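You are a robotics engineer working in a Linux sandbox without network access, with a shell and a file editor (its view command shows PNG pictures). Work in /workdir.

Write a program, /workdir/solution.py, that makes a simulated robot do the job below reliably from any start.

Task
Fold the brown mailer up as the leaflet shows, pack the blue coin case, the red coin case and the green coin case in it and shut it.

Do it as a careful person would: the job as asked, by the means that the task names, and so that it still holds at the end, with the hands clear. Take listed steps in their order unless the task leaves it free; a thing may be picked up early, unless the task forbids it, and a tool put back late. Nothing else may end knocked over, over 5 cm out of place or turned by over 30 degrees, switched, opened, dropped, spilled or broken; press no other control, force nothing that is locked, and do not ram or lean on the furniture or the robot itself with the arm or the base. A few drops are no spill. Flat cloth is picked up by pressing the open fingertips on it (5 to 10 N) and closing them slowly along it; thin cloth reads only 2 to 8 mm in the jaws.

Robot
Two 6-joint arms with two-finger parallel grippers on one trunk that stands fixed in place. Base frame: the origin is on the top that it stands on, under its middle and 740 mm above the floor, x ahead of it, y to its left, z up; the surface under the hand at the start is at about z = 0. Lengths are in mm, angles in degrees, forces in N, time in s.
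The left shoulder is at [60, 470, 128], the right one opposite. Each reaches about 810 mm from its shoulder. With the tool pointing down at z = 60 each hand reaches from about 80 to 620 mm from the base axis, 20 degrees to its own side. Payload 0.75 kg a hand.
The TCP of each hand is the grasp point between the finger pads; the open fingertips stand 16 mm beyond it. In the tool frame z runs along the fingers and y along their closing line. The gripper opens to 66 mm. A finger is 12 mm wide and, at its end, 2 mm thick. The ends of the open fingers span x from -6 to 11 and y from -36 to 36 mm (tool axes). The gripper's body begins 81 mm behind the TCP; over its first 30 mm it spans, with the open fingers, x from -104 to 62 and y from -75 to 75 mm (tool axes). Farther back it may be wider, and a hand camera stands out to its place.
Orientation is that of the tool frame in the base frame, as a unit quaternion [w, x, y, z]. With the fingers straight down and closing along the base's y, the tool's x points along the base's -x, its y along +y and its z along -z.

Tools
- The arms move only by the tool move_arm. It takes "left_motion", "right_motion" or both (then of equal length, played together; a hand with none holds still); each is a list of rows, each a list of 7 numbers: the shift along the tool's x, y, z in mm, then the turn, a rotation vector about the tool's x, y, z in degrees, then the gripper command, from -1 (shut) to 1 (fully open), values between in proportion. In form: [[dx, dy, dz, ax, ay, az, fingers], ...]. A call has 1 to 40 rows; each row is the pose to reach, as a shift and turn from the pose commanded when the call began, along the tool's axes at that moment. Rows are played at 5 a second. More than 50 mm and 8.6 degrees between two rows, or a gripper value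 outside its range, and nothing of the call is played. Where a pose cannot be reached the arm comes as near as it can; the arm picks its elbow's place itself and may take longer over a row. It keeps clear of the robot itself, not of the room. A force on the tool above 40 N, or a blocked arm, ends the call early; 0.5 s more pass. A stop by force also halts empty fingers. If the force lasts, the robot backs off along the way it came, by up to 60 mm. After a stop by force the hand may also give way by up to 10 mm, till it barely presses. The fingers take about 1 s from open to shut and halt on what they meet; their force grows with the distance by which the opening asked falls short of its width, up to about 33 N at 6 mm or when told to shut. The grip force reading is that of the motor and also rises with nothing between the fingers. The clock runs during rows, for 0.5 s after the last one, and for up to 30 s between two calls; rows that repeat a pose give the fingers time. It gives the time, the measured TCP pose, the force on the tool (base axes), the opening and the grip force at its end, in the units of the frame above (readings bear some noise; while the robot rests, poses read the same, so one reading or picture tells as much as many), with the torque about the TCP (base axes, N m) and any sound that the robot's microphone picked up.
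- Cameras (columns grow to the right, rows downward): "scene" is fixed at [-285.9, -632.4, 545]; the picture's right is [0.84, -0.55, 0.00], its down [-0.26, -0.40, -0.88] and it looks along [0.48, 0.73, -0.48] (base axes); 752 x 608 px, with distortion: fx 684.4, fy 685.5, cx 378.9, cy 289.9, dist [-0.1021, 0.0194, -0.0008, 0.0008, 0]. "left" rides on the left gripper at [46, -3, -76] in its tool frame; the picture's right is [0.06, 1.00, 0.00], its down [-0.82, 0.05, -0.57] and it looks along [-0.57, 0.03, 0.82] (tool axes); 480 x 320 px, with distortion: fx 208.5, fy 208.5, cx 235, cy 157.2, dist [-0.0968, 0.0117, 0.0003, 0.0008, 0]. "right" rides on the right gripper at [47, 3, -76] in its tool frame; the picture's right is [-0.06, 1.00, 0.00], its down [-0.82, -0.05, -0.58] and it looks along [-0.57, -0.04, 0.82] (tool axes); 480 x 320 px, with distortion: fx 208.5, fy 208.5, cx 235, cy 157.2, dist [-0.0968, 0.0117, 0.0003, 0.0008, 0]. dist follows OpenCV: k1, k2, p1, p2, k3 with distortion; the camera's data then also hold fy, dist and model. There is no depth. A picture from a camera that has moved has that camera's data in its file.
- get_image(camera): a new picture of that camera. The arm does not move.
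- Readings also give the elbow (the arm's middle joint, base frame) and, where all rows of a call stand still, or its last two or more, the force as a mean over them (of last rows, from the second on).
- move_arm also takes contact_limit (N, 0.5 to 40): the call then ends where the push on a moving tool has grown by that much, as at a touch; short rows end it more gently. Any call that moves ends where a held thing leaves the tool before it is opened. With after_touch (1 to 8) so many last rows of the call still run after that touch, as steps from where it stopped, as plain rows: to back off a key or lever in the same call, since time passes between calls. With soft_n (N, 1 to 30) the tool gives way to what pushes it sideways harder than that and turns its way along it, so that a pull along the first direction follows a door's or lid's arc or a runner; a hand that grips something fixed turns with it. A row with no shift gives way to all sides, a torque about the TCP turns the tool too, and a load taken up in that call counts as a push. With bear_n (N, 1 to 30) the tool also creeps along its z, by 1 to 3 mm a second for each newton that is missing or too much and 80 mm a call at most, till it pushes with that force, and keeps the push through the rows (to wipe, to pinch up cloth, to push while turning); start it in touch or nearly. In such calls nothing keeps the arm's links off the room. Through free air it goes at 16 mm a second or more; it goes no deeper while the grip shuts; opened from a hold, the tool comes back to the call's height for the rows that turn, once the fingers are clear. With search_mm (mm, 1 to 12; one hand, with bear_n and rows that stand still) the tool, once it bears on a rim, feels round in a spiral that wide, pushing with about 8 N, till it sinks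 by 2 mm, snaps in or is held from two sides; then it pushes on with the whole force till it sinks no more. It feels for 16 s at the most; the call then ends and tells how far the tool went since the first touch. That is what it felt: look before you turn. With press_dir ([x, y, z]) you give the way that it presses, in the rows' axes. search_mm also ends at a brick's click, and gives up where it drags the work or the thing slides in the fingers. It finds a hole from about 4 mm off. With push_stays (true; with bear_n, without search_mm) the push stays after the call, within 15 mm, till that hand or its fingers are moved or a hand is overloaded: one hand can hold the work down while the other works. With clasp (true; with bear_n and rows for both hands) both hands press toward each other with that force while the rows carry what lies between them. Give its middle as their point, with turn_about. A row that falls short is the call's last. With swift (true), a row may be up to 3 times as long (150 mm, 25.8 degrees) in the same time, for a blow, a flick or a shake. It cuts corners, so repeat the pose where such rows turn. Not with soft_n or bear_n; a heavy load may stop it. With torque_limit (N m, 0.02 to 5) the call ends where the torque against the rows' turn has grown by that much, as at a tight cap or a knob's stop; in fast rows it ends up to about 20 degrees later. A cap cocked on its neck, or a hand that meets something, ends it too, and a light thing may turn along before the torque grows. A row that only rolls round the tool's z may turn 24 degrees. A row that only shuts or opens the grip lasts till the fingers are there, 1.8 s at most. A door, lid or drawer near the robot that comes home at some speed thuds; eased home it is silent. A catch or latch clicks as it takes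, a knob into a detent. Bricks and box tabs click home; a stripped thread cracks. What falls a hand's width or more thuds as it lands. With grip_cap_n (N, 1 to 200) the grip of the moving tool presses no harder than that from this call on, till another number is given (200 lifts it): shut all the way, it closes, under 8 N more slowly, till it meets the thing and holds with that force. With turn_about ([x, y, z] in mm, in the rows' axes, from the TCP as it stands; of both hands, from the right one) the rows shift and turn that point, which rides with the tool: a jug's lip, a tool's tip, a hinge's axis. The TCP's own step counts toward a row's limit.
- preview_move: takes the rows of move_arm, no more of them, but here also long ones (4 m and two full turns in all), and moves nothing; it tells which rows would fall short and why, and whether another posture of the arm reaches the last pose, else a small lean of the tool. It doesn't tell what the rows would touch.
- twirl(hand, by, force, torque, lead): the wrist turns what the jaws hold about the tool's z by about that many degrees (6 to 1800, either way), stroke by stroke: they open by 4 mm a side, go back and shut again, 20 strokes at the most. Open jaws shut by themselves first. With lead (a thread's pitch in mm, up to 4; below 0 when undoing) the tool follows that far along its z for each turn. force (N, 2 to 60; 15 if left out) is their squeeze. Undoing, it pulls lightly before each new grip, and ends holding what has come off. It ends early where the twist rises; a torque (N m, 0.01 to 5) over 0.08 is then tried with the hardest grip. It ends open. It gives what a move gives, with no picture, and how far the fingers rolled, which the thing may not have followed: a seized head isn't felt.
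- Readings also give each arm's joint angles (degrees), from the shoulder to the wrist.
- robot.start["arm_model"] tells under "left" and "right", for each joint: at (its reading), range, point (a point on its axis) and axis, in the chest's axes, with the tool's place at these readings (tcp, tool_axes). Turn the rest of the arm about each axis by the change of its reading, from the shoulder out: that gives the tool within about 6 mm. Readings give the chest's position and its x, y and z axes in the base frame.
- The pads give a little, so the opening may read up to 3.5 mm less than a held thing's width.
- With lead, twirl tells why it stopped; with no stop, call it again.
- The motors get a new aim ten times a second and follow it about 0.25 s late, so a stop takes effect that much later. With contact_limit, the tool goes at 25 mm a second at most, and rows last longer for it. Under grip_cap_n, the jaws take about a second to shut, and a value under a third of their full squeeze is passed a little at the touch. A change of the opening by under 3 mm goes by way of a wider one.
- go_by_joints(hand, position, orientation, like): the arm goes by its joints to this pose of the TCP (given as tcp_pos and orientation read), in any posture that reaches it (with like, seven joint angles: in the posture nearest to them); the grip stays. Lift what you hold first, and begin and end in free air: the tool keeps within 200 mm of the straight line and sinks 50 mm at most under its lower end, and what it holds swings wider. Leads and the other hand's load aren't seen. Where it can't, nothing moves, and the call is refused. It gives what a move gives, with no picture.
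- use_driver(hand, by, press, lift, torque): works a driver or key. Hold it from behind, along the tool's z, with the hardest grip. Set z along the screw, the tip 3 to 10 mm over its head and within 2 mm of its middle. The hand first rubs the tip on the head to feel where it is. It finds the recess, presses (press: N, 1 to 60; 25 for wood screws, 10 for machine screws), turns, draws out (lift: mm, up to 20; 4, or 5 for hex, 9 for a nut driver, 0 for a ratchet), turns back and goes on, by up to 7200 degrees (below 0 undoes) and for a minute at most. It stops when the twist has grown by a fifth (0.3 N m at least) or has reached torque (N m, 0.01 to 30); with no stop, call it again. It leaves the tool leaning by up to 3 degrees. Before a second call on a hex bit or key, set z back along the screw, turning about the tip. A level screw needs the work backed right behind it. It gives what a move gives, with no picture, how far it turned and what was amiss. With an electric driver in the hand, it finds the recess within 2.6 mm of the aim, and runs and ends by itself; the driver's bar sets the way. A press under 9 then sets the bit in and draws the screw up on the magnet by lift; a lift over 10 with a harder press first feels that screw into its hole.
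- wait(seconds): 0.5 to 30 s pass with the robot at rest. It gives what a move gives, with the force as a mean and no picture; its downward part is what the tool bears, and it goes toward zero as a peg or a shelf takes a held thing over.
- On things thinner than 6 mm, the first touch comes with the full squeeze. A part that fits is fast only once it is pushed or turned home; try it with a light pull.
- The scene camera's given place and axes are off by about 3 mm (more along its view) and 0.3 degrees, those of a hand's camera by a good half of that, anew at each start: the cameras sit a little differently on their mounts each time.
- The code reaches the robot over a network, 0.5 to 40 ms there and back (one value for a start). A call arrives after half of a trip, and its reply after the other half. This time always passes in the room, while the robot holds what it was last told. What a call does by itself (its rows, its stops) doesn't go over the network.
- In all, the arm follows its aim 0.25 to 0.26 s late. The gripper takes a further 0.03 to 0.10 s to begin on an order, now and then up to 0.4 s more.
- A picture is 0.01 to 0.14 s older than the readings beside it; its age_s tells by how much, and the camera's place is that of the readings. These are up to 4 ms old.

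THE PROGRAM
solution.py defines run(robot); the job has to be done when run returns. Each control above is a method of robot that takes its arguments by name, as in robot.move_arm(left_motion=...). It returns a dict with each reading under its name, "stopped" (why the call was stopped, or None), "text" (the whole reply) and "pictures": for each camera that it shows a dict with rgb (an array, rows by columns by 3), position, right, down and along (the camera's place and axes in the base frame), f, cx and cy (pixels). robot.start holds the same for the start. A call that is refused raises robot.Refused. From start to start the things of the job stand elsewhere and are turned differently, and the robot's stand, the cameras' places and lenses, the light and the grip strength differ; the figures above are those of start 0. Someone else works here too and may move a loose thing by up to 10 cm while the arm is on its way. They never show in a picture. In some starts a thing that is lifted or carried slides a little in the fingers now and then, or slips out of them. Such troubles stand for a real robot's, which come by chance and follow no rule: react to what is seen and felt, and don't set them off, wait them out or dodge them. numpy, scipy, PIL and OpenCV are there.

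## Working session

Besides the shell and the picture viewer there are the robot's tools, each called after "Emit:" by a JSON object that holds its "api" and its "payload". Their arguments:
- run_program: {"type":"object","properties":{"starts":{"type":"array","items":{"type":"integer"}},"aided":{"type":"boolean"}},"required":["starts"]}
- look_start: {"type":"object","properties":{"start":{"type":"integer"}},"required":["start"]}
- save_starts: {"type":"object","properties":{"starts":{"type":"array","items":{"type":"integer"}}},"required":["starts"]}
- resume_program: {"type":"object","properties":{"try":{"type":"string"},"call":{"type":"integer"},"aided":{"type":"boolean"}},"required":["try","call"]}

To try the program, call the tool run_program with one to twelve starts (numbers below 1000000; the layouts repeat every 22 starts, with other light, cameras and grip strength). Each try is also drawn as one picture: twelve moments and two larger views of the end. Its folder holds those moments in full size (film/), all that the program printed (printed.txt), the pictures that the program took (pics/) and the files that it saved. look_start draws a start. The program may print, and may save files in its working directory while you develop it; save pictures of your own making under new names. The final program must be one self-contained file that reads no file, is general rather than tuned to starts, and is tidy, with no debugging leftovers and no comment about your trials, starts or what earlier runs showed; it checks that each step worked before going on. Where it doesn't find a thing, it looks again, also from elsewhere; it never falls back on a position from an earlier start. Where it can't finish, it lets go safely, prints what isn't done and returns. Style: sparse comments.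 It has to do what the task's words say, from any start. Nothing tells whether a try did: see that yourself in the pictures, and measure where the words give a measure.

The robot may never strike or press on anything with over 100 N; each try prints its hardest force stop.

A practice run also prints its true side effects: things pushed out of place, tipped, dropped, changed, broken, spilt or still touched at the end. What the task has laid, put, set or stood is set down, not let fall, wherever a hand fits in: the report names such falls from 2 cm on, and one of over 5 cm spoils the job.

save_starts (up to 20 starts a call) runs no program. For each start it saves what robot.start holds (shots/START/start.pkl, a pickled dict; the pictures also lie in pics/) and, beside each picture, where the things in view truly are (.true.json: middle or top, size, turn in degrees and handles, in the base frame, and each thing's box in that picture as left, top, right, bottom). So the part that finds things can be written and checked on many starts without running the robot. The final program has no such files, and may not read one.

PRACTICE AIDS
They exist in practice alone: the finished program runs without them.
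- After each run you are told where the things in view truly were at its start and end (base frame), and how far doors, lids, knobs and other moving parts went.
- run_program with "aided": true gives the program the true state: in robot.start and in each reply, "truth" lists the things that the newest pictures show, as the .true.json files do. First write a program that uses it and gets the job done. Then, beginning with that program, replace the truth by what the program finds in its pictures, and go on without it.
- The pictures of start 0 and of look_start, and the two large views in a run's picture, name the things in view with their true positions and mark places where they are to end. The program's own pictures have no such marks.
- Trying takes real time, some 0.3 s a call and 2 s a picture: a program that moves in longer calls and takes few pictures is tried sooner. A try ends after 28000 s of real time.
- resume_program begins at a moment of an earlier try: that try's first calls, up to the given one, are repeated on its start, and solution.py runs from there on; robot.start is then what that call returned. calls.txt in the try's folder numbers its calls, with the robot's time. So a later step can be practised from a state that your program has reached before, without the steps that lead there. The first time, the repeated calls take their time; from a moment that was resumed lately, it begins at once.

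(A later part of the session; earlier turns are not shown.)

```bash
cd /workdir && cat src/kin.py src/cam.py src/box.py src/par.py src/arm.py src/dev.py
```

```text
import numpy as np
from scipy.spatial.transform import Rotation as Rot
from scipy.ndimage import gaussian_filter1d

def rot(axis, deg):
    axis = np.asarray(axis, float)
    return Rot.from_rotvec(axis / np.linalg.norm(axis) * np.radians(deg)).as_matrix()
def rx(d):
    c, s = np.cos(np.radians(d)), np.sin(np.radians(d))
    return np.array([[1, 0, 0], [0, c, -s], [0, s, c]])
def ry(d):
    c, s = np.cos(np.radians(d)), np.sin(np.radians(d))
    return np.array([[c, 0, s], [0, 1, 0], [-s, 0, c]])
def rz(d):
    c, s = np.cos(np.radians(d)), np.sin(np.radians(d))
    return np.array([[c, -s, 0], [s, c, 0], [0, 0, 1]])
def q2R(q): return Rot.from_quat([q[1], q[2], q[3], q[0]]).as_matrix()
def R2q(R):
    q = Rot.from_matrix(R).as_quat()
    return [float(q[3]), float(q[0]), float(q[1]), float(q[2])]
def rvec(R): return Rot.from_matrix(R).as_rotvec(degrees=True)
def vec2R(v): return Rot.from_rotvec(v, degrees=True).as_matrix()
def cs(deg): return np.array([np.cos(np.radians(deg)), np.sin(np.radians(deg))])

SHOULDER = {'left': np.array([60., 470., 128.]), 'right': np.array([60., -470., 128.])}
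SIDE = {'left': 1, 'right': -1}
UPPER, FORE, HAND, CRANK = 305.94, 300.0, 199.7, 11.31
LIMITS = np.array([[-175, 175], [-104, 70], [2, 178], [-175, 175], [-105, 126], [-175, 175]], float)

def chain(hand, q):
    """Points on the six joint axes, the axes, and the tool's pose."""
    s = SIDE[hand]
    A = rz(-s * q[0])
    p0 = SHOULDER[hand]
    elbow = p0 + A @ ry(q[1] + CRANK)[:, 2] * UPPER
    B = A @ ry(q[1] + q[2])
    wrist = elbow + B[:, 2] * FORE
    C = B @ rz(-s * q[3])
    D = C @ ry(q[4])
    R = D @ rz(-s * q[5])
    p = wrist + D[:, 2] * HAND
    axes = np.array([[0, 0, -s], A[:, 1], A[:, 1], -s * B[:, 2], C[:, 1], -s * D[:, 2]])
    return np.array([p0, p0, elbow, wrist, wrist, wrist]), axes, p, R

def fk(hand, q): return chain(hand, q)[2:]

def jacobian(hand, q):
    pts, axes, p, _ = chain(hand, q)
    return np.vstack([np.cross(axes, p - pts).T, axes.T])

def ik(hand, p, R, like=None):
    s = SIDE[hand]
    w = np.asarray(p) - R[:, 2] * HAND - SHOULDER[hand]
    az = np.degrees(np.arctan2(w[1], w[0]))
    d = np.linalg.norm(w)
    if d > UPPER + FORE - 1: return None
    polar = np.degrees(np.arctan2(np.hypot(w[0], w[1]), w[2]))
    a = np.degrees(np.arccos(np.clip((UPPER ** 2 + d * d - FORE ** 2) / (2 * UPPER * d), -1, 1)))
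    b = np.degrees(np.arccos(np.clip((FORE ** 2 + d * d - UPPER ** 2) / (2 * FORE * d), -1, 1)))
    q1 = polar - a - CRANK
    q2 = polar + b - q1
    M = (rz(az) @ ry(q1 + q2)).T @ R
    pitch = np.degrees(np.arccos(np.clip(M[2, 2], -1, 1)))
    r1 = np.degrees(np.arctan2(M[1, 2], M[0, 2]))
    r2 = np.degrees(np.arctan2(M[2, 1], -M[2, 0]))
    wrap = lambda x: (x + 180) % 360 - 180
    qs = [np.array([-s * az, q1, q2, -s * r1, pitch, -s * r2]),
          np.array([-s * az, q1, q2, wrap(-s * r1 + 180), -pitch, wrap(-s * r2 + 180)])]
    return qs[0] if like is None else min(qs, key=lambda q: np.abs(q - like).sum())

def joints(reading, hand): return np.array(reading[hand + '_joint angles'])[[0, 1, 3, 4, 5, 6]]

def read_joints(reading, hand):
    q = joints(reading, hand)
    fine = ik(hand, np.array(reading[hand + '_tcp_pos']), q2R(reading[hand + '_orientation']), q)
    return q if fine is None or np.abs(fine - q).max() > 1.5 else fine
import copy
import cv2

class Cam:
    """A picture with its lens; C holds the camera's right, down and along as columns."""
    def __init__(self, pic):
        self.rgb = np.asarray(pic['rgb'])
        self.p = np.array(pic['position'], float)
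        u, _, vt = np.linalg.svd(np.array([pic['right'], pic['down'], pic['along']], float).T)
        self.C = u @ vt
        self.f = np.array([pic['f'], pic.get('fy', pic['f'])], float)
        self.c = np.array([pic['cx'], pic['cy']], float)
        self.dist = np.array(pic.get('dist', [0] * 5), float)
        self.h, self.w = self.rgb.shape[:2]

    def project(self, X, p=None, C=None):
        Y = (np.asarray(X, float) - (self.p if p is None else p)) @ (self.C if C is None else C)
        z = np.maximum(Y[..., 2], 1e-3)
        x, y = np.clip(Y[..., 0] / z, -2.2, 2.2), np.clip(Y[..., 1] / z, -2.2, 2.2)
        k1, k2, p1, p2, k3 = self.dist
        r = x * x + y * y
        g = 1 + r * (k1 + r * (k2 + r * k3))
        uv = np.stack([x * g + 2 * p1 * x * y + p2 * (r + 2 * x * x), y * g + p1 * (r + 2 * y * y) + 2 * p2 * x * y], -1)
        return np.where(((Y[..., 2] > 5) & (r < 4))[..., None], uv * self.f + self.c, -1e3)

    def rays(self, uv):
        K = np.array([[self.f[0], 0, self.c[0]], [0, self.f[1], self.c[1]], [0, 0, 1]])
        crit = (cv2.TERM_CRITERIA_COUNT, 20, 0)
        xy = cv2.undistortPointsIter(np.asarray(uv, float).reshape(-1, 1, 2), K, self.dist, None, None, crit)[:, 0]
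        return np.c_[xy, np.ones(len(xy))] @ self.C.T

    def on_plane(self, uv, z):
        d = self.rays(uv)
        return self.p + d * ((z - self.p[2]) / d[:, 2])[:, None]

def both(half): return half + [(u, -v) for u, v in half[::-1]]

def blank():
    """Each panel's parent, a point on its crease, the way out from it, and its outline, all on the flat blank.
    u runs toward the lid and v to the left of that."""
    notch = [(-112.3, 10), (-105, 7), (-102, 0.01)]
    panels = {
        'base': (None, None, None, both([(-55.5, 93.4), (55.5, 93.4)])),
        'front': ('base', (-55.5, 0), (-1, 0), both([(-55.5, 89.8), (-112.3, 89.8)] + notch)),
        'back': ('base', (55.5, 0), (1, 0), both([(55.5, 89.8), (113.4, 89.8)])),
        'lid': ('back', (113.4, 0), (1, 0), both([(113.4, 82), (221.1, 82)])),
        'tuck': ('lid', (221.1, 0), (1, 0), both([(221.1, 76.5), (255, 76.5), (266.5, 71.5), (272, 60)]))}
    for s in (1, -1):
        def add(name, parent, v, outline):
            panels[name, s] = (parent, (0, s * v), (0, s), [(a, s * b) for a, b in outline])
        ear = [(58.5, 89.8), (58.5, 137.7), (62, 141.2), (94, 141.2), (109, 116), (111, 89.8)]
        add('back ear', 'back', 89.8, ear)
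        add('front ear', 'front', 89.8, [(-a, b) for a, b in ear])
        add('outer', 'base', 93.4, [(-56.8, 93.4), (-56.8, 151.2), (56.8, 151.2), (56.8, 93.4)])
        add('top', ('outer', s), 151.2, [(-52.5, 151.2), (-52.5, 158.2), (52.5, 158.2), (52.5, 151.2)])
        add('inner', ('top', s), 158.2, [(-52.5, 158.2), (-50.5, 214), (-39, 214), (-38, 216.6), (-20, 216.6), (-19, 214),
                                         (19, 214), (20, 216.6), (38, 216.6), (39, 214), (50.5, 214), (52.5, 158.2)])
        add('wing', 'lid', 82, [(117, 82), (117.5, 90), (120, 96), (129.5, 108), (146, 120), (162.5, 132.3), (197.6, 132.3), (216, 82)])
    return panels

PANELS = blank()
CARD = 3.
SLOTS = [[(a * u, b * v) for u, v in ((17, 84.5), (41, 84.5), (41, 88.5), (17, 88.5))] for a in (1, -1) for b in (1, -1)]

def fold(angles):
    """For each panel, the turn and shift that take it from the flat blank to its place at these angles."""
    out = {}
    for name, (parent, at, way, _) in PANELS.items():
        if parent is None:
            out[name] = np.eye(3), np.zeros(3)
            continue
        A, t = out[parent]
        h = np.array([*at, CARD / 2])
        R = rot([way[1], -way[0], 0], angles.get(name, 0))
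        out[name] = A @ R, t + A @ (h - R @ h)
    return out

def held(cam, lu=0, lv=0):
    """A hand that points down with its camera toward this bearing, then leans its wrist toward +u and +v."""
    return vec2R([-lv, lu, 0]) @ rz(cam) @ np.diag([1., -1, -1])

HANDS = ('left', 'right')
ZERO_SPREAD = np.array([.8, .5, .7, 1.6, 1.3, 2.8])
PLAY_SPREAD = np.array([.1, .07, .13, .12, .2, .15])
TRUST, CLUTTER = .3, .25
FINGER = np.array([[-18, -1, -38], [-5, -1, 16], [10, -1, 16], [10, 2, 16], [18, 24, -36]])

FRICTION = np.array([.18, .45, .52, .16, .19, .2])
COMPLY = np.array([.25, .14, .16, .23, .23, .5])
SAG = np.array([[0, 0, 0, 0], [-.98, -.87, -.15, -.26], [0, -.3, -.14, .4], [0, 0, -.92, -.16], [0, 0, -.39, -.19], [0, 0, 0, .85]])
TIP = np.array([2.5, 0, 16])

class Stuck(Exception):
    pass

def levers(hand, q):
    pts, axes, p, R = chain(hand, q)
    links = np.array([pts[2] - pts[1], pts[3] - pts[2], p - pts[3], R[:, 0] * 100])
    return axes @ np.cross(links, [0, 0, -1]).T / 300

def jaw(gap): return float(np.clip(gap / 33 - 1, -1, 1))

class Arm:
    """A pose is x, y, z of the point between the fingertips, the three angles of held(), the opening and the force
    that the tips are to exert. The soft joints are led ahead of their aim by their sag, their friction and that force."""

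    def __init__(self, rig, hand):
        self.rig, self.hand = rig, hand
        self.offset, self.lean, self.bias = np.zeros((3, 6))
        self.aim = np.array([0, 0, 0, 100 * SIDE[hand], 0, 0, 66., 0, 0, 0])
        self.resync()

    def resync(self):
        self.cmd, self.q_aim = self.tcp, self.q
        self.aim = np.r_[self.pose, self.aim[6], 0, 0, 0]

    @property
    def tcp(self):
        r = self.rig.last
        return np.array(r[self.hand + '_tcp_pos']), q2R(r[self.hand + '_orientation'])

    @property
    def q(self): return read_joints(self.rig.last, self.hand)

    @property
    def pose(self): return self.pose_at(self.q)

    def pose_at(self, q):
        p, R = fk(self.hand, q + self.offset)
        w = -R[:, 2]
        lean = w[:2] / max(np.hypot(*w[:2]), 1e-9) * np.degrees(np.arccos(np.clip(w[2], -1, 1)))
        x = vec2R([-lean[1], lean[0], 0]).T @ R[:, 0]
        cam = (np.degrees(np.arctan2(x[1], x[0])) - self.aim[3] + 180) % 360 - 180 + self.aim[3]
        return np.r_[p + R @ TIP, cam, lean]

    def calibrate(self, offset):
        self.offset = offset
        self.aim[:6] = self.pose_at(self.q_aim)

    @property
    def gap(self): return self.rig.last[self.hand + '_finger_gap']

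    @property
    def force(self): return np.array(self.rig.last[self.hand + '_ft_force'])

    @property
    def bearing(self): return self.aim[9] < 0

    @property
    def miss(self): return self.pose[:3] - self.aim[:3]

    def solve(self, x, like):
        R = held(*x[3:6])
        q = ik(self.hand, x[:3] - R @ TIP, R, like)
        if q is None or (q - self.offset < LIMITS[:, 0] + 1).any() or (q - self.offset > LIMITS[:, 1] - 1).any():
            raise Stuck(f'the {self.hand} arm cannot reach {np.round(x[:6])}')
        return q - self.offset

    def led(self, q, load=(0, 0, 0)):
        push = COMPLY * (load @ jacobian(self.hand, q)[:3]) / 1000
        lever = levers(self.hand, q)
        friction = FRICTION + [0, .56 * abs(lever[1] @ [1, .7, .3, 0]), 0, 0, 0, 0]
        return fk(self.hand, q + (SAG * lever).sum(1) + friction * self.lean + self.bias + push)

    def swing(self, x):
        """Goes by the joints, which also ties later rows to a known commanded pose."""
        q = self.solve(x, self.q_aim)
        self.lean, self.bias = np.clip((q - self.q_aim) / .15, -1, 1), np.zeros(6)
        p, R = self.led(q)
        self.rig.last = self.rig.robot.go_by_joints(hand=self.hand, position=p.tolist(), orientation=R2q(R), like=np.insert(q, 2, 0).tolist())
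        self.cmd, self.q_aim, self.aim = (p, R), q, np.r_[x[:6], self.aim[6], 0, 0, 0]

    def route(self, poses, step=12., turn=6., ease=False):
        """Rows of even pace from the present aim through these poses."""
        way = np.array([self.aim, *poses], float)
        d = np.diff(way, axis=0)
        spin = [np.linalg.norm(rvec(held(*a[3:6]).T @ held(*(a[3:6] + e[3:6] / 8)))) * 8 for a, e in zip(way, d)]
        cost = np.max([np.linalg.norm(d[:, :3], axis=1) / step, np.array(spin) / turn, np.abs(d[:, 6]) / 16], 0)
        s = np.r_[0, np.cumsum(cost + 1e-6)]
        pace = np.ones(max(1, int(np.ceil(s[-1] - 1e-3))))
        if ease: pace = np.r_[.4, pace, .35]
        return list(np.array([np.interp(np.cumsum(pace) / pace.sum() * s[-1], s, c) for c in way.T]).T)

    def commands(self, rows, steady=False):
        qs = [self.q_aim]
        for x in rows:
            qs.append(self.solve(x, qs[-1]))
        out = []
        for q, x in zip(qs[1:], rows):
            if not steady: self.lean = np.clip(self.lean + (q - self.q_aim) / .15, -1, 1)
            self.bias = self.bias * np.exp(-np.abs(q - self.q_aim).max() / 25)
            self.q_aim, self.aim = q, np.array(x, float)
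            out.append((*self.led(q, x[7:]), jaw(x[6])))
        return out

    def follow(self, poses, step=12., turn=6., **kw):
        return self.rig.play({self: self.route(poses, step, turn)}, **kw)

    def travel(self, *poses): return self.rig.travel({self: poses})

    def moved(self, dx=0., dy=0., dz=0., gap=None):
        x = self.aim.copy()
        x[:3] += dx, dy, dz
        if gap is not None: x[6] = gap
        return x

    def press(self, z, force):
        """Comes down on a surface at about this height and goes on pressing on it."""
        while self.force[2] < 7 or self.pose[2] > z + 6:
            if self.aim[2] < z - 22: raise Stuck(f'the {self.hand} hand found nothing to press on')
            self.follow([self.moved(dz=-1.5)])
        self.rig.robot.say('      touch', self.hand, round(self.pose[2] - z, 1), round(self.aim[2] - z, 1), self.force)  # dev
        self.bear(self.pose[2], force)

    def bear(self, z, force):
        x = np.r_[self.aim[:2], z, self.aim[3:9], -force]
        self.q_aim = self.solve(x, self.q_aim)
        self.follow([x])

    def unload(self, dz=8.):
        x = self.moved()
        x[2], x[7:] = max(x[2], self.pose[2]) + dz, 0
        return x

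class Rig:
    def __init__(self, robot):
        self.robot, self.last = robot, robot.start
        self.left, self.right = Arm(self, 'left'), Arm(self, 'right')

    def travel(self, ways):
        return self.play({arm: arm.route(poses, 42, 13, True) for arm, poses in ways.items()}, swift=True)

    def play(self, rows, steady=False, **kw):
        longest = (140, 25) if kw.get('swift') else (48, 8.4)
        cmds = {arm: self.even(arm.cmd, arm.commands(r, steady), *longest) for arm, r in rows.items()}
        n = max(map(len, cmds.values()))
        heard = ''
        for i in range(0, n, 40):
            args = {}
            for arm, c in cmds.items():
                part = (c + [c[-1]] * (n - len(c)))[i:i + 40]
                p0, R0 = arm.cmd
                args[arm.hand + '_motion'] = [[*map(float, R0.T @ (p - p0)), *map(float, rvec(R0.T @ R)), g] for p, R, g in part]
                arm.cmd = part[-1][:2]
            self.last = self.robot.move_arm(**args, **kw)
            heard += self.last['text']
            if self.last['stopped'] or 'out of reach' in self.last['text']:
                for arm in cmds: arm.resync()
                raise Stuck(str(self.last['stopped'] or 'out of reach'))
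        return heard

    @staticmethod
    def even(a, cmds, step, turn):
        out = []
        for b in cmds:
            d, w = b[0] - a[0], rvec(a[1].T @ b[1])
            n = max(1, int(np.ceil(max(np.linalg.norm(d) / step, np.linalg.norm(w) / turn))))
            out += [(a[0] + d * k / n, a[1] @ vec2R(w * k / n), b[2]) for k in range(1, n + 1)]
            a = b
        return out

import pickle, base64, traceback, inspect, time
np.set_printoptions(precision=1, suppress=True, linewidth=200)
def key_of(k):
    k = k.replace('brown mailer ', '')
    s = 1 if k.startswith('left ') else -1 if k.startswith('right ') else 0
    n = k.split(' ', 1)[1] if s else k
    n = {'outer wall': 'outer', 'inner wall': 'inner', 'wall top': 'top', 'lid wing': 'wing', 'back wall': 'back', 'front wall': 'front', 'tuck flap': 'tuck'}.get(n, n)
    return (n, s) if s else n
def nm(k): return k if isinstance(k, str) else 'RL'[k[1] > 0] + {'back ear': 'be', 'front ear': 'fe'}.get(k[0], k[0])
class Spy:
    def __init__(self, robot):
        self._r = robot; self.start = robot.start; self.Refused = robot.Refused
        self.log = [('start', {}, robot.start)]; self.n = 0; self.t = robot.start.get('t')
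        self.out = open('notes.txt', 'w'); self.marks = []; self.seen = {}; self.shown = {}; self.troubles = 0; SPY.append(self)
    def __getattr__(self, name):
        f = getattr(self._r, name)
        def g(**kw):
            r = f(**kw); self.n += 1; self.t = r.get('t') or self.t
            self.log.append((name, kw, r))
            for t in r.get('truth') or []: self.seen[t['name']] = t
            for l in r['text'].split('\n'):
                if not l.startswith(('left_', 'right_', 't:', 'chest', 'taken')) and 'joints allow' not in l and l.strip() and not l.startswith('truth'): self.say('   #', self.n, l[:200])
            return r
        return g
    def say(self, *a):
        print(*a, file=self.out, flush=True)
    def save(self):
        pickle.dump(self.log, open('log.pkl', 'wb')); pickle.dump(self.marks, open('marks.pkl', 'wb'))
def where():
    return '<'.join(f.function for f in inspect.stack()[2:] if isinstance(f.frame.f_locals.get('self'), Job) and f.function not in ('look', 'attempt', 'log', 'note', '<lambda>'))
def describe(self, tag, est):
    spy = self.robot; seen, spy.seen = spy.seen, {}
    m = seen.get('brown mailer'); B = rz(self.place[2]); line = f'[{spy.n}] {tag} {self.place.round(0)}'
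    if m:
        line += f" d{self.place - [*m['centre'][:2], (m['yaw'] + 270) % 360 - 180]}" + (f" tilt {m['tilt']}" if m['tilt'] else '')
    for k, t in sorted(seen.items()):
        if 'now' in t and k.startswith('brown mailer'):
            k = key_of(k); e = self.angles[k]; new = abs(t['now'] - spy.shown.get(k, 0)) > 1.5
            if new: spy.shown[k] = t['now']
            if est and abs(e - t['now']) > 2.5: line += f" {nm(k)}={t['now']:.0f}!{e:.0f}"
            elif new: line += f" {nm(k)}={t['now']:.0f}"
        if 'case' in k and m and np.hypot(*(np.array(t['centre'][:2]) - m['centre'][:2])) < 120:
            now = np.r_[B.T @ (np.array(t['centre']) - [*m['centre'][:2], 0]), (t['yaw'] - m['yaw']) % 180 - 90, t['tilt']].round()
            if np.abs(now - spy.shown.get(k, 999)).max() > 2: line += f" {k.split()[0]}{now}"; spy.shown[k] = now
    for a in (self.left, self.right):
        if not est and a.aim[2] < 170 or np.abs(a.miss).max() > 4: line += f" | {a.hand[0]} miss{B.T @ a.miss} F{(B.T @ a.force).round(0)} g{a.gap}"
    spy.marks.append((spy.n, tag, self.tracker.x.copy(), est))
    return line.replace('[ ', '[').replace('. ', ' ').replace('.]', ']').replace('  ', ' ').replace('  ', ' ')
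def dev_log(self, found):
    T = self.tracker
    fits = getattr(T, 'fits', [])
    self.robot.say(describe(self, where(), True), f"q={T.quality[0]}/{T.quality[1]:.2f}", '' if found else 'LOST', *[f'{f[0]:.0f}' for f in fits if len(fits) > 1])
def dev_note(self, tag, *arms):
    if NOTES:
        for a in arms: self.robot.get_image(camera=a.hand)
        self.robot.say(describe(self, '  ' + tag, False))
    if tag in FAULTS: FAULTS.remove(tag); raise Stuck('injected at ' + tag)
def dev_trouble(self, e):
    self.robot.say('TROUBLE', repr(e), ' '.join(f'{f.name}:{f.lineno}' for f in traceback.extract_tb(e.__traceback__)[1:]))
    for c in ('scene', 'left', 'right'): self.robot.get_image(camera=c)
    self.robot.say(describe(self, 'trouble', False))
    self.robot.troubles += 1
    if self.robot.troubles > TROUBLES: raise SystemError('too many troubles')
def dev_case(self, colour, place, *more):
    t = self.robot.seen.get(colour + ' coin case'); self.robot.seen = {}
    self.robot.say(f'[{self.robot.n}]   case', colour, place, t and (t['centre'], t['yaw']), *[round(m, 2) for m in more])
Job.log, Job.note, Job.log_case, Job.trouble = dev_log, dev_note, dev_case, dev_trouble
_print = print
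def print(*a, **k):
    _print(*a, **k)
    if not k and SPY and str(a[0]).startswith("While"): SPY[0].say(*a)
SPY = []
def snap(job):
    d = {k: v for k, v in job.__dict__.items() if k not in ('robot', 'rig', 'left', 'right', 'tracker')}
    d['arms'] = {a.hand: {k: v for k, v in a.__dict__.items() if k != 'rig'} for a in (job.left, job.right)}
    d['last'] = {k: v for k, v in job.rig.last.items() if k not in ('pictures', 'truth')}
    d['tracker'] = job.tracker.x, job.tracker.P
    return pickle.dumps(d)
def run(robot):
    spy = Spy(robot); job = Job(spy); table = {k.replace(' ', '_'): v for k, v in job.steps().items()}; steps = list(table)
    if SNAP:
        d = pickle.loads(base64.b64decode(SNAP[2])); spy.n = SNAP[1]; steps = steps[steps.index(SNAP[0]):]
        for h, a in d.pop('arms').items(): getattr(job, h).__dict__.update(a)
        job.rig.last = d.pop('last'); job.tracker.x, job.tracker.P = d.pop('tracker'); job.__dict__.update(d)
    t0 = time.time()
    try:
        for s in steps:
            open(f'snap_{s}.pkl', 'wb').write(pickle.dumps((s, spy.n, base64.b64encode(snap(job)).decode())))
            spy.say('==', s, spy.n, spy.t, round(time.time() - t0))
            if s == UNTIL: break
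            if not job.attempt(table[s]): spy.say('GAVE UP', s); print('GAVE UP', s); break
        else: open('snap_end.pkl', 'wb').write(pickle.dumps(('end', spy.n, base64.b64encode(snap(job)).decode()))); spy.say('== end', spy.n, spy.t)
    except Exception as e:
        spy.say('ERROR', repr(e), ' '.join(f'{f.name}:{f.lineno}' for f in traceback.extract_tb(e.__traceback__)[1:])); print('ERROR', e)
        try:
            for c in ('scene', 'left', 'right'): spy.get_image(camera=c)
            spy.say(describe(job, 'error', False))
        except Exception: pass
    spy.save()
    return job
```

```bash
cd /workdir && cat src/eye.py src/find.py
```

```text
NAMES = list(PANELS)
BOX, PLACE, LEVEL, SCENE = np.arange(6), np.array([0, 1, 5]), np.array([2, 3, 4]), np.arange(6, 12)
ZERO, PLAY, MOUNT = ({hand: np.arange(6) + 12 + 18 * i + 6 * k for i, hand in enumerate(HANDS)} for k in range(3))
ANGLE = {name: 48 + i for i, name in enumerate(NAMES[1:])}
SIZE = 48 + len(ANGLE)

def lineage(name): return [] if name == 'base' else [name] + lineage(PANELS[name][0])

def edge_points():
    """Points along the blank's cuts and creases: panel, place, direction, outward normal, and whether it is a crease."""
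    creases = [(n, np.array(at), np.array(way)) for n, (_, at, way, _) in PANELS.items() if n != 'base']
    def inside(name, p): return cv2.pointPolygonTest(np.array(PANELS[name][3], np.float32), (float(p[0]), float(p[1])), False) > 0
    rows = []
    for i, (name, (parent, *_, outline)) in enumerate(PANELS.items()):
        for loop in [outline] + SLOTS * (name == 'base'):
            loop = np.array(loop, float)
            for a, b in zip(loop, np.roll(loop, -1, 0)):
                length = np.linalg.norm(b - a)
                if length < 7: continue
                t = (b - a) / length
                out = np.array([t[1], -t[0]])
                hole = len(loop) == 4 and np.ptp(loop[:, 1]) < 5
                out = -out if (cv2.pointPolygonTest(np.float32(loop), tuple(map(float, (a + b) / 2 + out)), False) > 0) != hole else out
                for s in np.arange(2.5, length - 2, 2.5):
                    p = a + t * s
                    across = [n for n in NAMES if inside(n, p + .4 * out) and not hole]
                    if across in ([], [parent]): rows.append((i, *p, *t, *out, bool(across)))
    rows = np.array(rows, float)
    flat = lambda xy, z=0.: np.c_[xy, np.full(len(xy), z)]
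    return rows[:, 0].astype(int), flat(rows[:, 1:3], CARD / 2), flat(rows[:, 3:5]), flat(rows[:, 5:7]), rows[:, 7] > 0

EDGES = edge_points()
MOVES = np.array([[n in lineage(name) for n in ANGLE] for name in NAMES])
SHEET = np.full((880, 880), -1, np.int16)
for i, name in enumerate(NAMES):
    cv2.fillPoly(SHEET, [np.int32(np.round((np.array(PANELS[name][3]) + [140, 220]) * 2))], i)

def visible_edges(angles, eye):
    """The edges that an eye at this place in the box's frame can see: panel, place, direction, and whether it is a mere line."""
    panel, point, along, out, crease = EDGES
    F = fold(angles)
    A, t = (np.array([F[n][k] for n in NAMES]) for k in (0, 1))
    turn = lambda v: np.einsum('nij,nj->ni', A[panel], v)
    point, along, out, up = turn(point) + t[panel], turn(along), turn(out), A[panel][:, :, 2]
    parent = np.array([NAMES.index(PANELS[n][0] or n) for n in NAMES])[panel]
    up2 = np.where(crease[:, None], A[parent][:, :, 2], up)
    facing = lambda v: (v * (eye - point)).sum(1) / np.linalg.norm(eye - point, axis=1)
    middle = (up + up2) / np.linalg.norm(up + up2, axis=1, keepdims=True)
    half = (middle * up).sum(1)
    parts = []
    for s in (1, -1):
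        a, b = facing(s * up) > 0, facing(np.where(crease[:, None], s * up2, out)) > 0
        show = np.where(crease & ((s > 0) | (half > .97)), a & b, a | b)
        spot = point + s * middle * CARD / 2 / (np.maximum(half, .5) if s > 0 else np.ones_like(half))[:, None]
        parts.append([v[show] for v in (panel, parent * crease + panel * ~crease, spot, along, crease & (half > .97))])
    panel, other, point, along, line = map(np.concatenate, zip(*parts))
    clear = point[:, 2] > -12
    for i in range(len(NAMES)):
        e, q = (eye - t[i]) @ A[i], (point - t[i]) @ A[i]
        for z in (.2, CARD - .2):
            with np.errstate(all='ignore'):
                k = (z - q[:, 2]) / (e[2] - q[:, 2])
            k = np.where((k > 0) & (k < 1), k, 0)
            cell = np.clip(np.round((q[:, :2] + k[:, None] * (e - q)[:, :2] + [140, 220]) * 2), 0, 879).astype(int)
            clear &= ~((k > 0) & (SHEET[cell[:, 1], cell[:, 0]] == i) & (panel != i) & (other != i))
    return panel[clear], point[clear], along[clear], line[clear]

class Shot:
    """A picture, with the readings that belong to it and the mask of what the robot hides."""
    def __init__(self, name, picture, reading):
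        self.name, self.cam = name, Cam(picture)
        rgb = cv2.GaussianBlur(self.cam.rgb.astype(np.float32), (0, 0), .8)
        r, g, b = np.moveaxis(np.log(rgb + 12), 2, 0)
        self.tone = np.dstack([(r + g + b) / 3, 1.6 * (r - b), 2.5 * (g - (r + b) / 2)])
        dark = (rgb.max(2) < 48) | ((r - b < .2) & (np.abs(r - g) < .12) & (rgb.max(2) < 130))
        block, fingers = np.ones((7, 7) if name in HANDS else (5, 5)), np.zeros(dark.shape, np.uint8)
        if name in HANDS:
            p, R = np.array(reading[name + '_tcp_pos']), q2R(reading[name + '_orientation'])
            self.q = read_joints(reading, name)
            self.mount = R.T @ (self.cam.p - p), R.T @ self.cam.C
            for s in (1, -1):
                uv = self.cam.project((FINGER + [0, reading[name + '_finger_gap'] / 2, 0]) * [1, s, 1], *self.mount)
                cv2.fillPoly(fingers, [np.int32(np.r_[uv, [[240 + 900 * s, uv[-1, 1] + 20], [240 + 900 * s, 900], [2 * uv[0, 0] - uv[1, 0], 900]]])], 1)
        self.unhidden, self.free = (cv2.erode(1 - hidden, block, borderValue=0).astype(np.float32)
                                    for hidden in (fingers, fingers | cv2.morphologyEx(dark.astype(np.uint8), cv2.MORPH_OPEN, block)))

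    def peaks(self, uv, along, line, width, reach):
        """For each point, where up to five likely edges cross its normal, and how clear they are."""
        normal = along[:, ::-1] * [1, -1]
        off = np.arange(-reach - 8, reach + 8.1, .5 if reach < 12 else 1)
        step = off[1] - off[0]
        grid = uv[:, None, None] + normal[:, None, None] * off[:, None, None] + along[:, None, None] * np.arange(-6, 7, 2)[:, None]
        gx, gy = np.moveaxis(grid.reshape(len(uv), -1, 2).astype(np.float32), 2, 0)
        strip = cv2.remap(self.tone, gx, gy, cv2.INTER_LINEAR, borderMode=cv2.BORDER_REPLICATE).reshape(*grid.shape[:3], 3).mean(2)
        free = cv2.remap(self.free, gx, gy, cv2.INTER_NEAREST).reshape(grid.shape[:3]).min(2)
        step_edge = np.linalg.norm(gaussian_filter1d(strip, .8 / step, 1, order=1), axis=2) / step
        valley = [gaussian_filter1d(strip[..., 0], s / step, 1, order=2) * (s / step) ** 2 for s in (1.6, 3.2)]
        strength = np.where(line[:, None], np.where((width > 1.5)[:, None], valley[1], valley[0]) / .007, step_edge / .016)
        a, b, c = strength[:, :-2], strength[:, 1:-1], strength[:, 2:]
        worth = np.where((b > a) & (b >= c) & (b > 0) & (np.abs(off[1:-1]) <= reach), b * b / (b * b + 1) + .15 * np.tanh(b / 6), 0) * free[:, 1:-1]
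        top = np.argsort(-worth, 1)[:, :5]
        pick = lambda v: np.take_along_axis(v, top, 1)
        return off[1:-1][top] + step * pick((a - c) / np.minimum(2 * (a - 2 * b + c), -1e-6)), pick(worth)

    def edginess(self, level):
        """For twelve directions, how clear an edge runs through each pixel."""
        slopes = [cv2.Sobel(self.tone, -1, *d) / 8 for d in ((1, 0), (0, 1))]
        for c, s in cs(np.arange(0, 180, 15)).T:
            stroke = cv2.line(np.zeros((13, 13), np.float32), *[(int(round(6 + k * c)), int(round(6 + k * s))) for k in (-6, 6)], 1)
            power = (cv2.filter2D(slopes[1] * c - slopes[0] * s, -1, stroke / stroke.sum()) ** 2).sum(2)
            yield power / (power + level ** 2)

def scan(cam, maps, point, along, middle, yaw, steps, turns):
    """Scores an outline on a picture's edge maps at a grid of places. Gives score, x, y and yaw, the best first."""
    maps = np.pad(maps, ((0, 0), (1, 1), (1, 1)))
    shifts = np.array([(middle[0] + a, middle[1] + b, 0) for a in steps for b in steps])
    found = []
    for turn in yaw + turns:
        X = shifts[:, None] + point @ rz(turn).T
        uv = cam.project(X)
        d = cam.project(X + along @ rz(turn).T) - uv
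        cell = np.clip(np.round(uv + 1), 0, [cam.w + 1, cam.h + 1]).astype(int)
        score = maps[np.round(np.arctan2(d[..., 1], d[..., 0]) * 12 / np.pi).astype(int) % 12, cell[..., 1], cell[..., 0]].mean(1)
        found += [(score[i], *shifts[i, :2], turn) for i in np.argsort(-score)[:12]]
    return np.array(sorted(found, reverse=True))

def twists(axes, points):
    return np.c_[np.cross(points, axes), axes] * np.pi / 180

def free_twists(axes, point):
    return np.r_[np.c_[axes, np.zeros((3, 3))], twists(axes, point)]

class Tracker:
    """A Kalman filter over the box's pose, its creases' angles, and the errors of the arms and cameras."""
    def __init__(self):
        self.x, self.P = np.zeros(SIZE), np.zeros((SIZE, SIZE))
        self.rng = np.random.default_rng(0)
        self.doubt(SCENE, [3, 3, 4, .3, .3, .3])
        for hand in HANDS:
            self.doubt(ZERO[hand], ZERO_SPREAD)
            self.doubt(PLAY[hand], PLAY_SPREAD)
            self.doubt(MOUNT[hand], [1.2, 1.2, 1.8, .2, .2, .2])

    def doubt(self, index, spread): self.P[index, index] += np.square(spread)

    def expect(self, index, value, spread):
        self.x[index], self.P[index], self.P[:, index] = value, 0, 0
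        self.doubt(index, spread)

    def spread(self, index): return np.sqrt(self.P[index, index])

    @staticmethod
    def box(x): return x[:3], vec2R([x[3], x[4], 0]) @ rz(x[5])

    @staticmethod
    def angles(x): return {name: x[i] for name, i in ANGLE.items()}

    def camera(self, shot, x):
        """The camera's pose, and how each part of the state moves it."""
        moves = np.zeros((SIZE, 6))
        if shot.name in HANDS:
            hand, index = shot.name, MOUNT[shot.name]
            points, axes, p, R = chain(hand, shot.q + x[ZERO[hand]] + x[PLAY[hand]])
            moves[ZERO[hand]] = moves[PLAY[hand]] = twists(axes, points)
            p, C = p + R @ shot.mount[0], R @ shot.mount[1]
        else:
            index, p, C = SCENE, shot.cam.p, shot.cam.C
        moves[index] = free_twists(C.T, p)
        return p + C @ x[index[:3]], C @ vec2R(x[index[3:]]), moves

    def edges(self, shot, x):
        """Evenly spread points of the box's outline in a picture, and how the state shifts them across it."""
        p, C, moves = self.camera(shot, x)
        origin, B = self.box(x)
        panel, point, along, line = visible_edges(self.angles(x), (p - origin) @ B)
        point, along = point @ B.T + origin, along @ B.T
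        uv = shot.cam.project(point, p, C)
        along = shot.cam.project(point + along, p, C) - uv
        size = np.linalg.norm(along, axis=1)
        cell = np.clip(uv, 0, [shot.cam.w - 1, shot.cam.h - 1]).astype(int)
        good = (shot.free[cell[:, 1], cell[:, 0]] > 0) & (size > .12) & (size < 9)
        good &= np.diff(np.floor(np.cumsum(2.5 * size * good) / 10), prepend=0) > 0
        panel, point, uv, line, along = panel[good], point[good], uv[good], line[good], (along / (size[:, None] + 1e-9))[good]
        normal = along[:, ::-1] * [1, -1]
        pull = np.stack([((shot.cam.project(point + e, p, C) - uv) * normal).sum(1) for e in np.eye(3) * .1], 1) * 10
        moves = -moves
        moves[BOX] = free_twists(np.eye(3), origin)
        F = fold(self.angles(x))
        for name, i in ANGLE.items():
            parent, at, way, _ = PANELS[name]
            A, t = F[parent]
            moves[i] = twists((B @ A @ [way[1], -way[0], 0])[None], B @ (A @ [*at, CARD / 2] + t) + origin)
        J = np.c_[pull, np.cross(point, pull)] @ moves.T
        J[:, 48:] *= MOVES[panel]
        return uv, along, line, np.linalg.norm(pull, axis=1), J

    def match(self, J, at, worth, noise, mean, root, tries):
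        """The change of state that best lays the outline on the edges found, with each point's weight."""
        U, S, V = np.linalg.svd(J @ root, full_matrices=False)
        keep = max(3, (S > .7).sum())
        A, basis, base = U[:, :keep] * S[:keep], root @ V[:keep].T, J @ mean
        wide = np.linalg.norm(A, axis=1)
        def shares(z, sigma):
            return worth * np.exp(-.5 * ((at - (base + z @ A.T)[..., None]) / sigma[:, None]) ** 2) * (noise / sigma)[:, None] ** .5
        def score(z, sigma): return TRUST * np.log1p(shares(z, sigma).sum(2) / CLUTTER).sum(1) - .5 * (z * z).sum(1)
        if tries:
            z = self.rng.normal(size=(tries, keep)) * np.where(np.arange(keep) < 7, 1.15, .3) * self.rng.uniform(.3, 1, (tries, 1)) ** .5
            z = z[np.argsort(-score(z, np.hypot(noise, .22 * wide)))[:40]]
            ladder = np.hypot(noise, np.geomspace(.3, .02, 12)[:, None] * wide)
        else:
            z = (V[:keep] @ np.linalg.lstsq(root, -mean, rcond=1e-6)[0])[None]
            ladder = noise * np.geomspace(1.8, 1, 6)[:, None]
        for sigma in ladder:
            share = shares(z, sigma)
            share /= share.sum(2, keepdims=True) + CLUTTER
            weight = TRUST * share.sum(2) / sigma ** 2
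            H = np.swapaxes(weight[..., None] * A, 1, 2) @ A + np.eye(keep)
            z = np.linalg.solve(H, ((TRUST * (share * (at - base[:, None])).sum(2) / sigma ** 2) @ A)[..., None])[..., 0]
        scores = score(z, noise)
        best = np.argmax(scores)
        return mean + basis @ z[best], share[best].sum(1), scores[best]

    def placed(self, shot):
        """The picture's camera, put where it most likely stood."""
        cam = copy.copy(shot.cam)
        cam.p, cam.C, _ = self.camera(shot, self.x)
        return cam

    def search(self, shot, guess, reach, turn):
        """The likeliest places of the box within this reach and turn of the supposed one."""
        x = self.x.copy()
        for index, value, _ in guess: x[index] = value
        cam, (origin, B) = self.placed(shot), self.box(x)
        _, point, along, _ = visible_edges(self.angles(x), (cam.p - origin) @ B)
        if len(point) < 40: return []
        point, along = (v[::max(1, len(v) // 130)] for v in (point, along))
        middle, maps = point.mean(0) * [1, 1, 0], []
        for edge in shot.edginess(.016):
            near = cv2.dilate(edge * shot.free, cv2.getStructuringElement(cv2.MORPH_ELLIPSE, (7, 7))) * shot.free
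            maps.append((near - cv2.blur(near, (45, 45)) / (cv2.blur(shot.free, (45, 45)) + 1e-3)) * shot.free)
        places = []
        for _, *place in scan(cam, maps, point - middle, along, origin + B @ middle, self.x[5], np.arange(-reach, reach + 1, 6.), np.arange(-turn, turn + 1, 3.)):
            if len(places) < 5 and all((np.abs(np.subtract(place, other)) > [13, 13, 7]).any() for other in places): places.append(place)
        return [np.r_[place[:2] - (rz(place[2]) @ middle)[:2], place[2]] for place in places]

    def fit(self, shots, start=None):
        """Fits the state to pictures. Gives a score, the state, its covariance, and how well each outline point matched."""
        x = self.x.copy() if start is None else start.copy()
        w, V = np.linalg.eigh(self.P)
        root = V[:, w > 1e-7] * np.sqrt(w[w > 1e-7])
        for tries in (1200, 500, 0, 0) if start is None else (0, 0):
            parts = []
            for shot in shots:
                uv, along, line, width, J = self.edges(shot, x)
                if len(uv) < 3: continue
                reach = np.clip(np.percentile(2.6 * np.linalg.norm(J @ root, axis=1) + np.abs(J @ (self.x - x)), 85), 6, 40) if tries else 6
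                parts.append((J, *shot.peaks(uv, along, line, width, int(reach)), np.hypot(.75, .45 * width)))
            if not parts: return -99, self.x, self.P, np.zeros(1)
            J, at, worth, noise = map(np.concatenate, zip(*parts))
            change, share, score = self.match(J, at, worth, noise, self.x - x, root, tries)
            x += change
        A = J @ root * np.sqrt(TRUST * share)[:, None] / noise[:, None]
        return score - .2 * len(share), x, root @ np.linalg.solve(A.T @ A + np.eye(A.shape[1]), root.T), share

    def best(self, shots, guesses):
        """The best of the fits that begin with each guess: a list of parts of the state, with their values and spreads.
        The first guess is the likeliest."""
        x, P, fits = self.x, self.P, []
        for guess in guesses:
            self.x, self.P = x.copy(), P.copy()
            for part in guess: self.expect(*part)
            fits.append(self.fit(shots))
        self.x, self.P = x, P
        self.fits = fits  # dev
        return max(fits, key=lambda fit: fit[0] + 3 * (fit is fits[0]))

    def accept(self, fit):
        _, x, P, share = fit
        good = len(share) >= 25 and share.mean() > .45
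        self.quality = len(share), share.mean()  # dev
        if good: self.x, self.P = x, P
        return good

    def locate(self, shots, reach, turn, guesses):
        """Looks for the box all over this reach and turn."""
        tries = [[*guess, (PLACE, place, [8, 8, 4])] for guess in guesses for shot in shots for place in self.search(shot, guess, reach, turn)]
        if not tries: return False
        start = self.best(shots, tries)[1]
        x, P = self.x.copy(), self.P.copy()
        self.expect(PLACE, start[PLACE], [60, 60, 30])
        for index, *_ in guesses[-1]: self.expect(index, start[index], 8)
        if self.accept(self.fit(shots, start)): return True
        self.x, self.P = x, P
        return False

CASES = {'blue': (84, 46), 'red': (60, 44), 'green': (44, 44)}
CASE_HEIGHT, TRAY = 16, 4

def coloured(rgb, colour):
    r, g, b = np.moveaxis(cv2.GaussianBlur(rgb.astype(np.float32), (0, 0), .7) + 6, 2, 0)
    if colour == 'blue': return (b > 1.03 * r) & (b > 1.05 * g)
    if colour == 'green': return (g > r) & (g > 1.13 * b)
    return (r > 1.45 * g) & (g - b < .27 * (r - g))

def sample(cam, image, points):
    uv = cam.project(points).astype(np.float32)
    return cv2.remap(image.astype(np.float32), uv[..., 0], uv[..., 1], cv2.INTER_LINEAR)

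def plane(xs, ys, z): return np.stack([*np.meshgrid(xs, ys), np.full((len(ys), len(xs)), z)], 2)

def table_edge(tracker, shots):
    """Where the table begins, along x."""
    xs, slope = np.arange(-110, -20, .5), 0
    grid, (origin, B) = plane(xs, np.arange(60, 380, 2.), 0), tracker.box(tracker.x)
    cell = np.clip(np.round((((grid - origin) @ B)[..., :2] + [140, 220]) * 2), 0, 879).astype(int)
    for shot in shots:
        cam = tracker.placed(shot)
        bare = cv2.erode(np.uint8((SHEET[cell[..., 1], cell[..., 0]] < 0) & (sample(cam, shot.unhidden, grid) > .99)), np.ones((5, 21)))
        slope += (np.gradient(sample(cam, shot.tone, grid), axis=1) * bare[..., None]).sum(0)
    return xs[np.argmax(gaussian_filter1d(np.linalg.norm(slope, axis=1), 3))]

class CaseView:
    """A picture that is searched for coin cases."""
    def __init__(self, shot, cam):
        self.cam, self.unhidden = cam, shot.unhidden
        self.masks = {colour: coloured(cam.rgb, colour) * shot.unhidden for colour in CASES}
        self.maps = np.array([np.where(shot.unhidden > 0, edge, .3) for edge in shot.edginess(.06)])

    def spots(self, colour, floor):
        """Places where a patch of this colour about as large as a case lies."""
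        grid = plane(np.arange(-70, 370, 3.), np.arange(-430, 400, 3.), floor + 12)
        plan, r = sample(self.cam, self.masks[colour], grid), 3 * np.hypot(*np.mgrid[-24:25, -24:25])
        disc, ring = r < 48, (r > 58) & (r < 72)
        lump = cv2.filter2D(cv2.GaussianBlur(plan, (0, 0), 3), -1, disc / disc.sum() - 1.6 * ring / ring.sum())
        top = (lump == cv2.dilate(lump, np.ones((19, 19)))) & (lump > .03)
        return grid[top][np.argsort(-lump[top])[:3], :2]

    def scan(self, colour, floor, place, steps, turns):
        view, half, parts = (self.cam.p - [*place[:2], floor]) @ rz(place[2]), np.array(CASES[colour]) / 2, []
        for out in cs(np.arange(0, 360, 90)).T:
            along = np.array([-out[1], out[0]])
            for z in [CASE_HEIGHT] + [0] * bool(view[:2] @ out > .15 * view[2]):
                parts += [[*(out + t * along) * half, floor + z, *along, 0] for t in np.linspace(-.8, .8, 9)]
        return scan(self.cam, self.maps, *np.split(np.array(parts), 2, 1), place, place[2], steps, turns)[0]

    def fit(self, colour, floor, spot, yaws, reach):
        """The best fit of a case's outline near a spot: how well its edges and its colour match, and its place."""
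        best = max((self.scan(colour, floor, [*spot, yaw], np.arange(-reach, reach + 1, 2.), np.arange(-12, 15, 6.)) for yaw in yaws), key=lambda f: f[0])
        edges, *place = self.scan(colour, floor, best[1:], np.arange(-3, 3.1, .5), np.arange(-5, 5.1, 1))
        top = plane(*[np.linspace(-k, k, 20) / 2 for k in CASES[colour]], floor + 10) @ rz(place[2]).T + [*place[:2], 0]
        shares = {c: sample(self.cam, mask, top).mean() for c, mask in self.masks.items()}
        around = np.c_[cs(np.arange(0, 360, 10)).T * (np.array(CASES[colour]) * .7 + 14), np.full(36, floor + 10)] @ rz(place[2]).T + [*place[:2], 0]
        return edges, shares.pop(colour) - max(shares.values()) - 3 * sample(self.cam, self.masks[colour], around[None]).mean(), np.array(place)

def find_case(views, colour, floor):
    """The place and bearing of a coin case, or None."""
    found = [(0, None)]
    for view in views:
        for spot in view.spots(colour, floor):
            edges, tint, place = view.fit(colour, floor, spot, range(0, 180, 30), 22)
            if edges > .7 and tint > .08: found.append((edges + .3 * min(tint, .5), place))
    return max(found, key=lambda f: f[0])[1]
```

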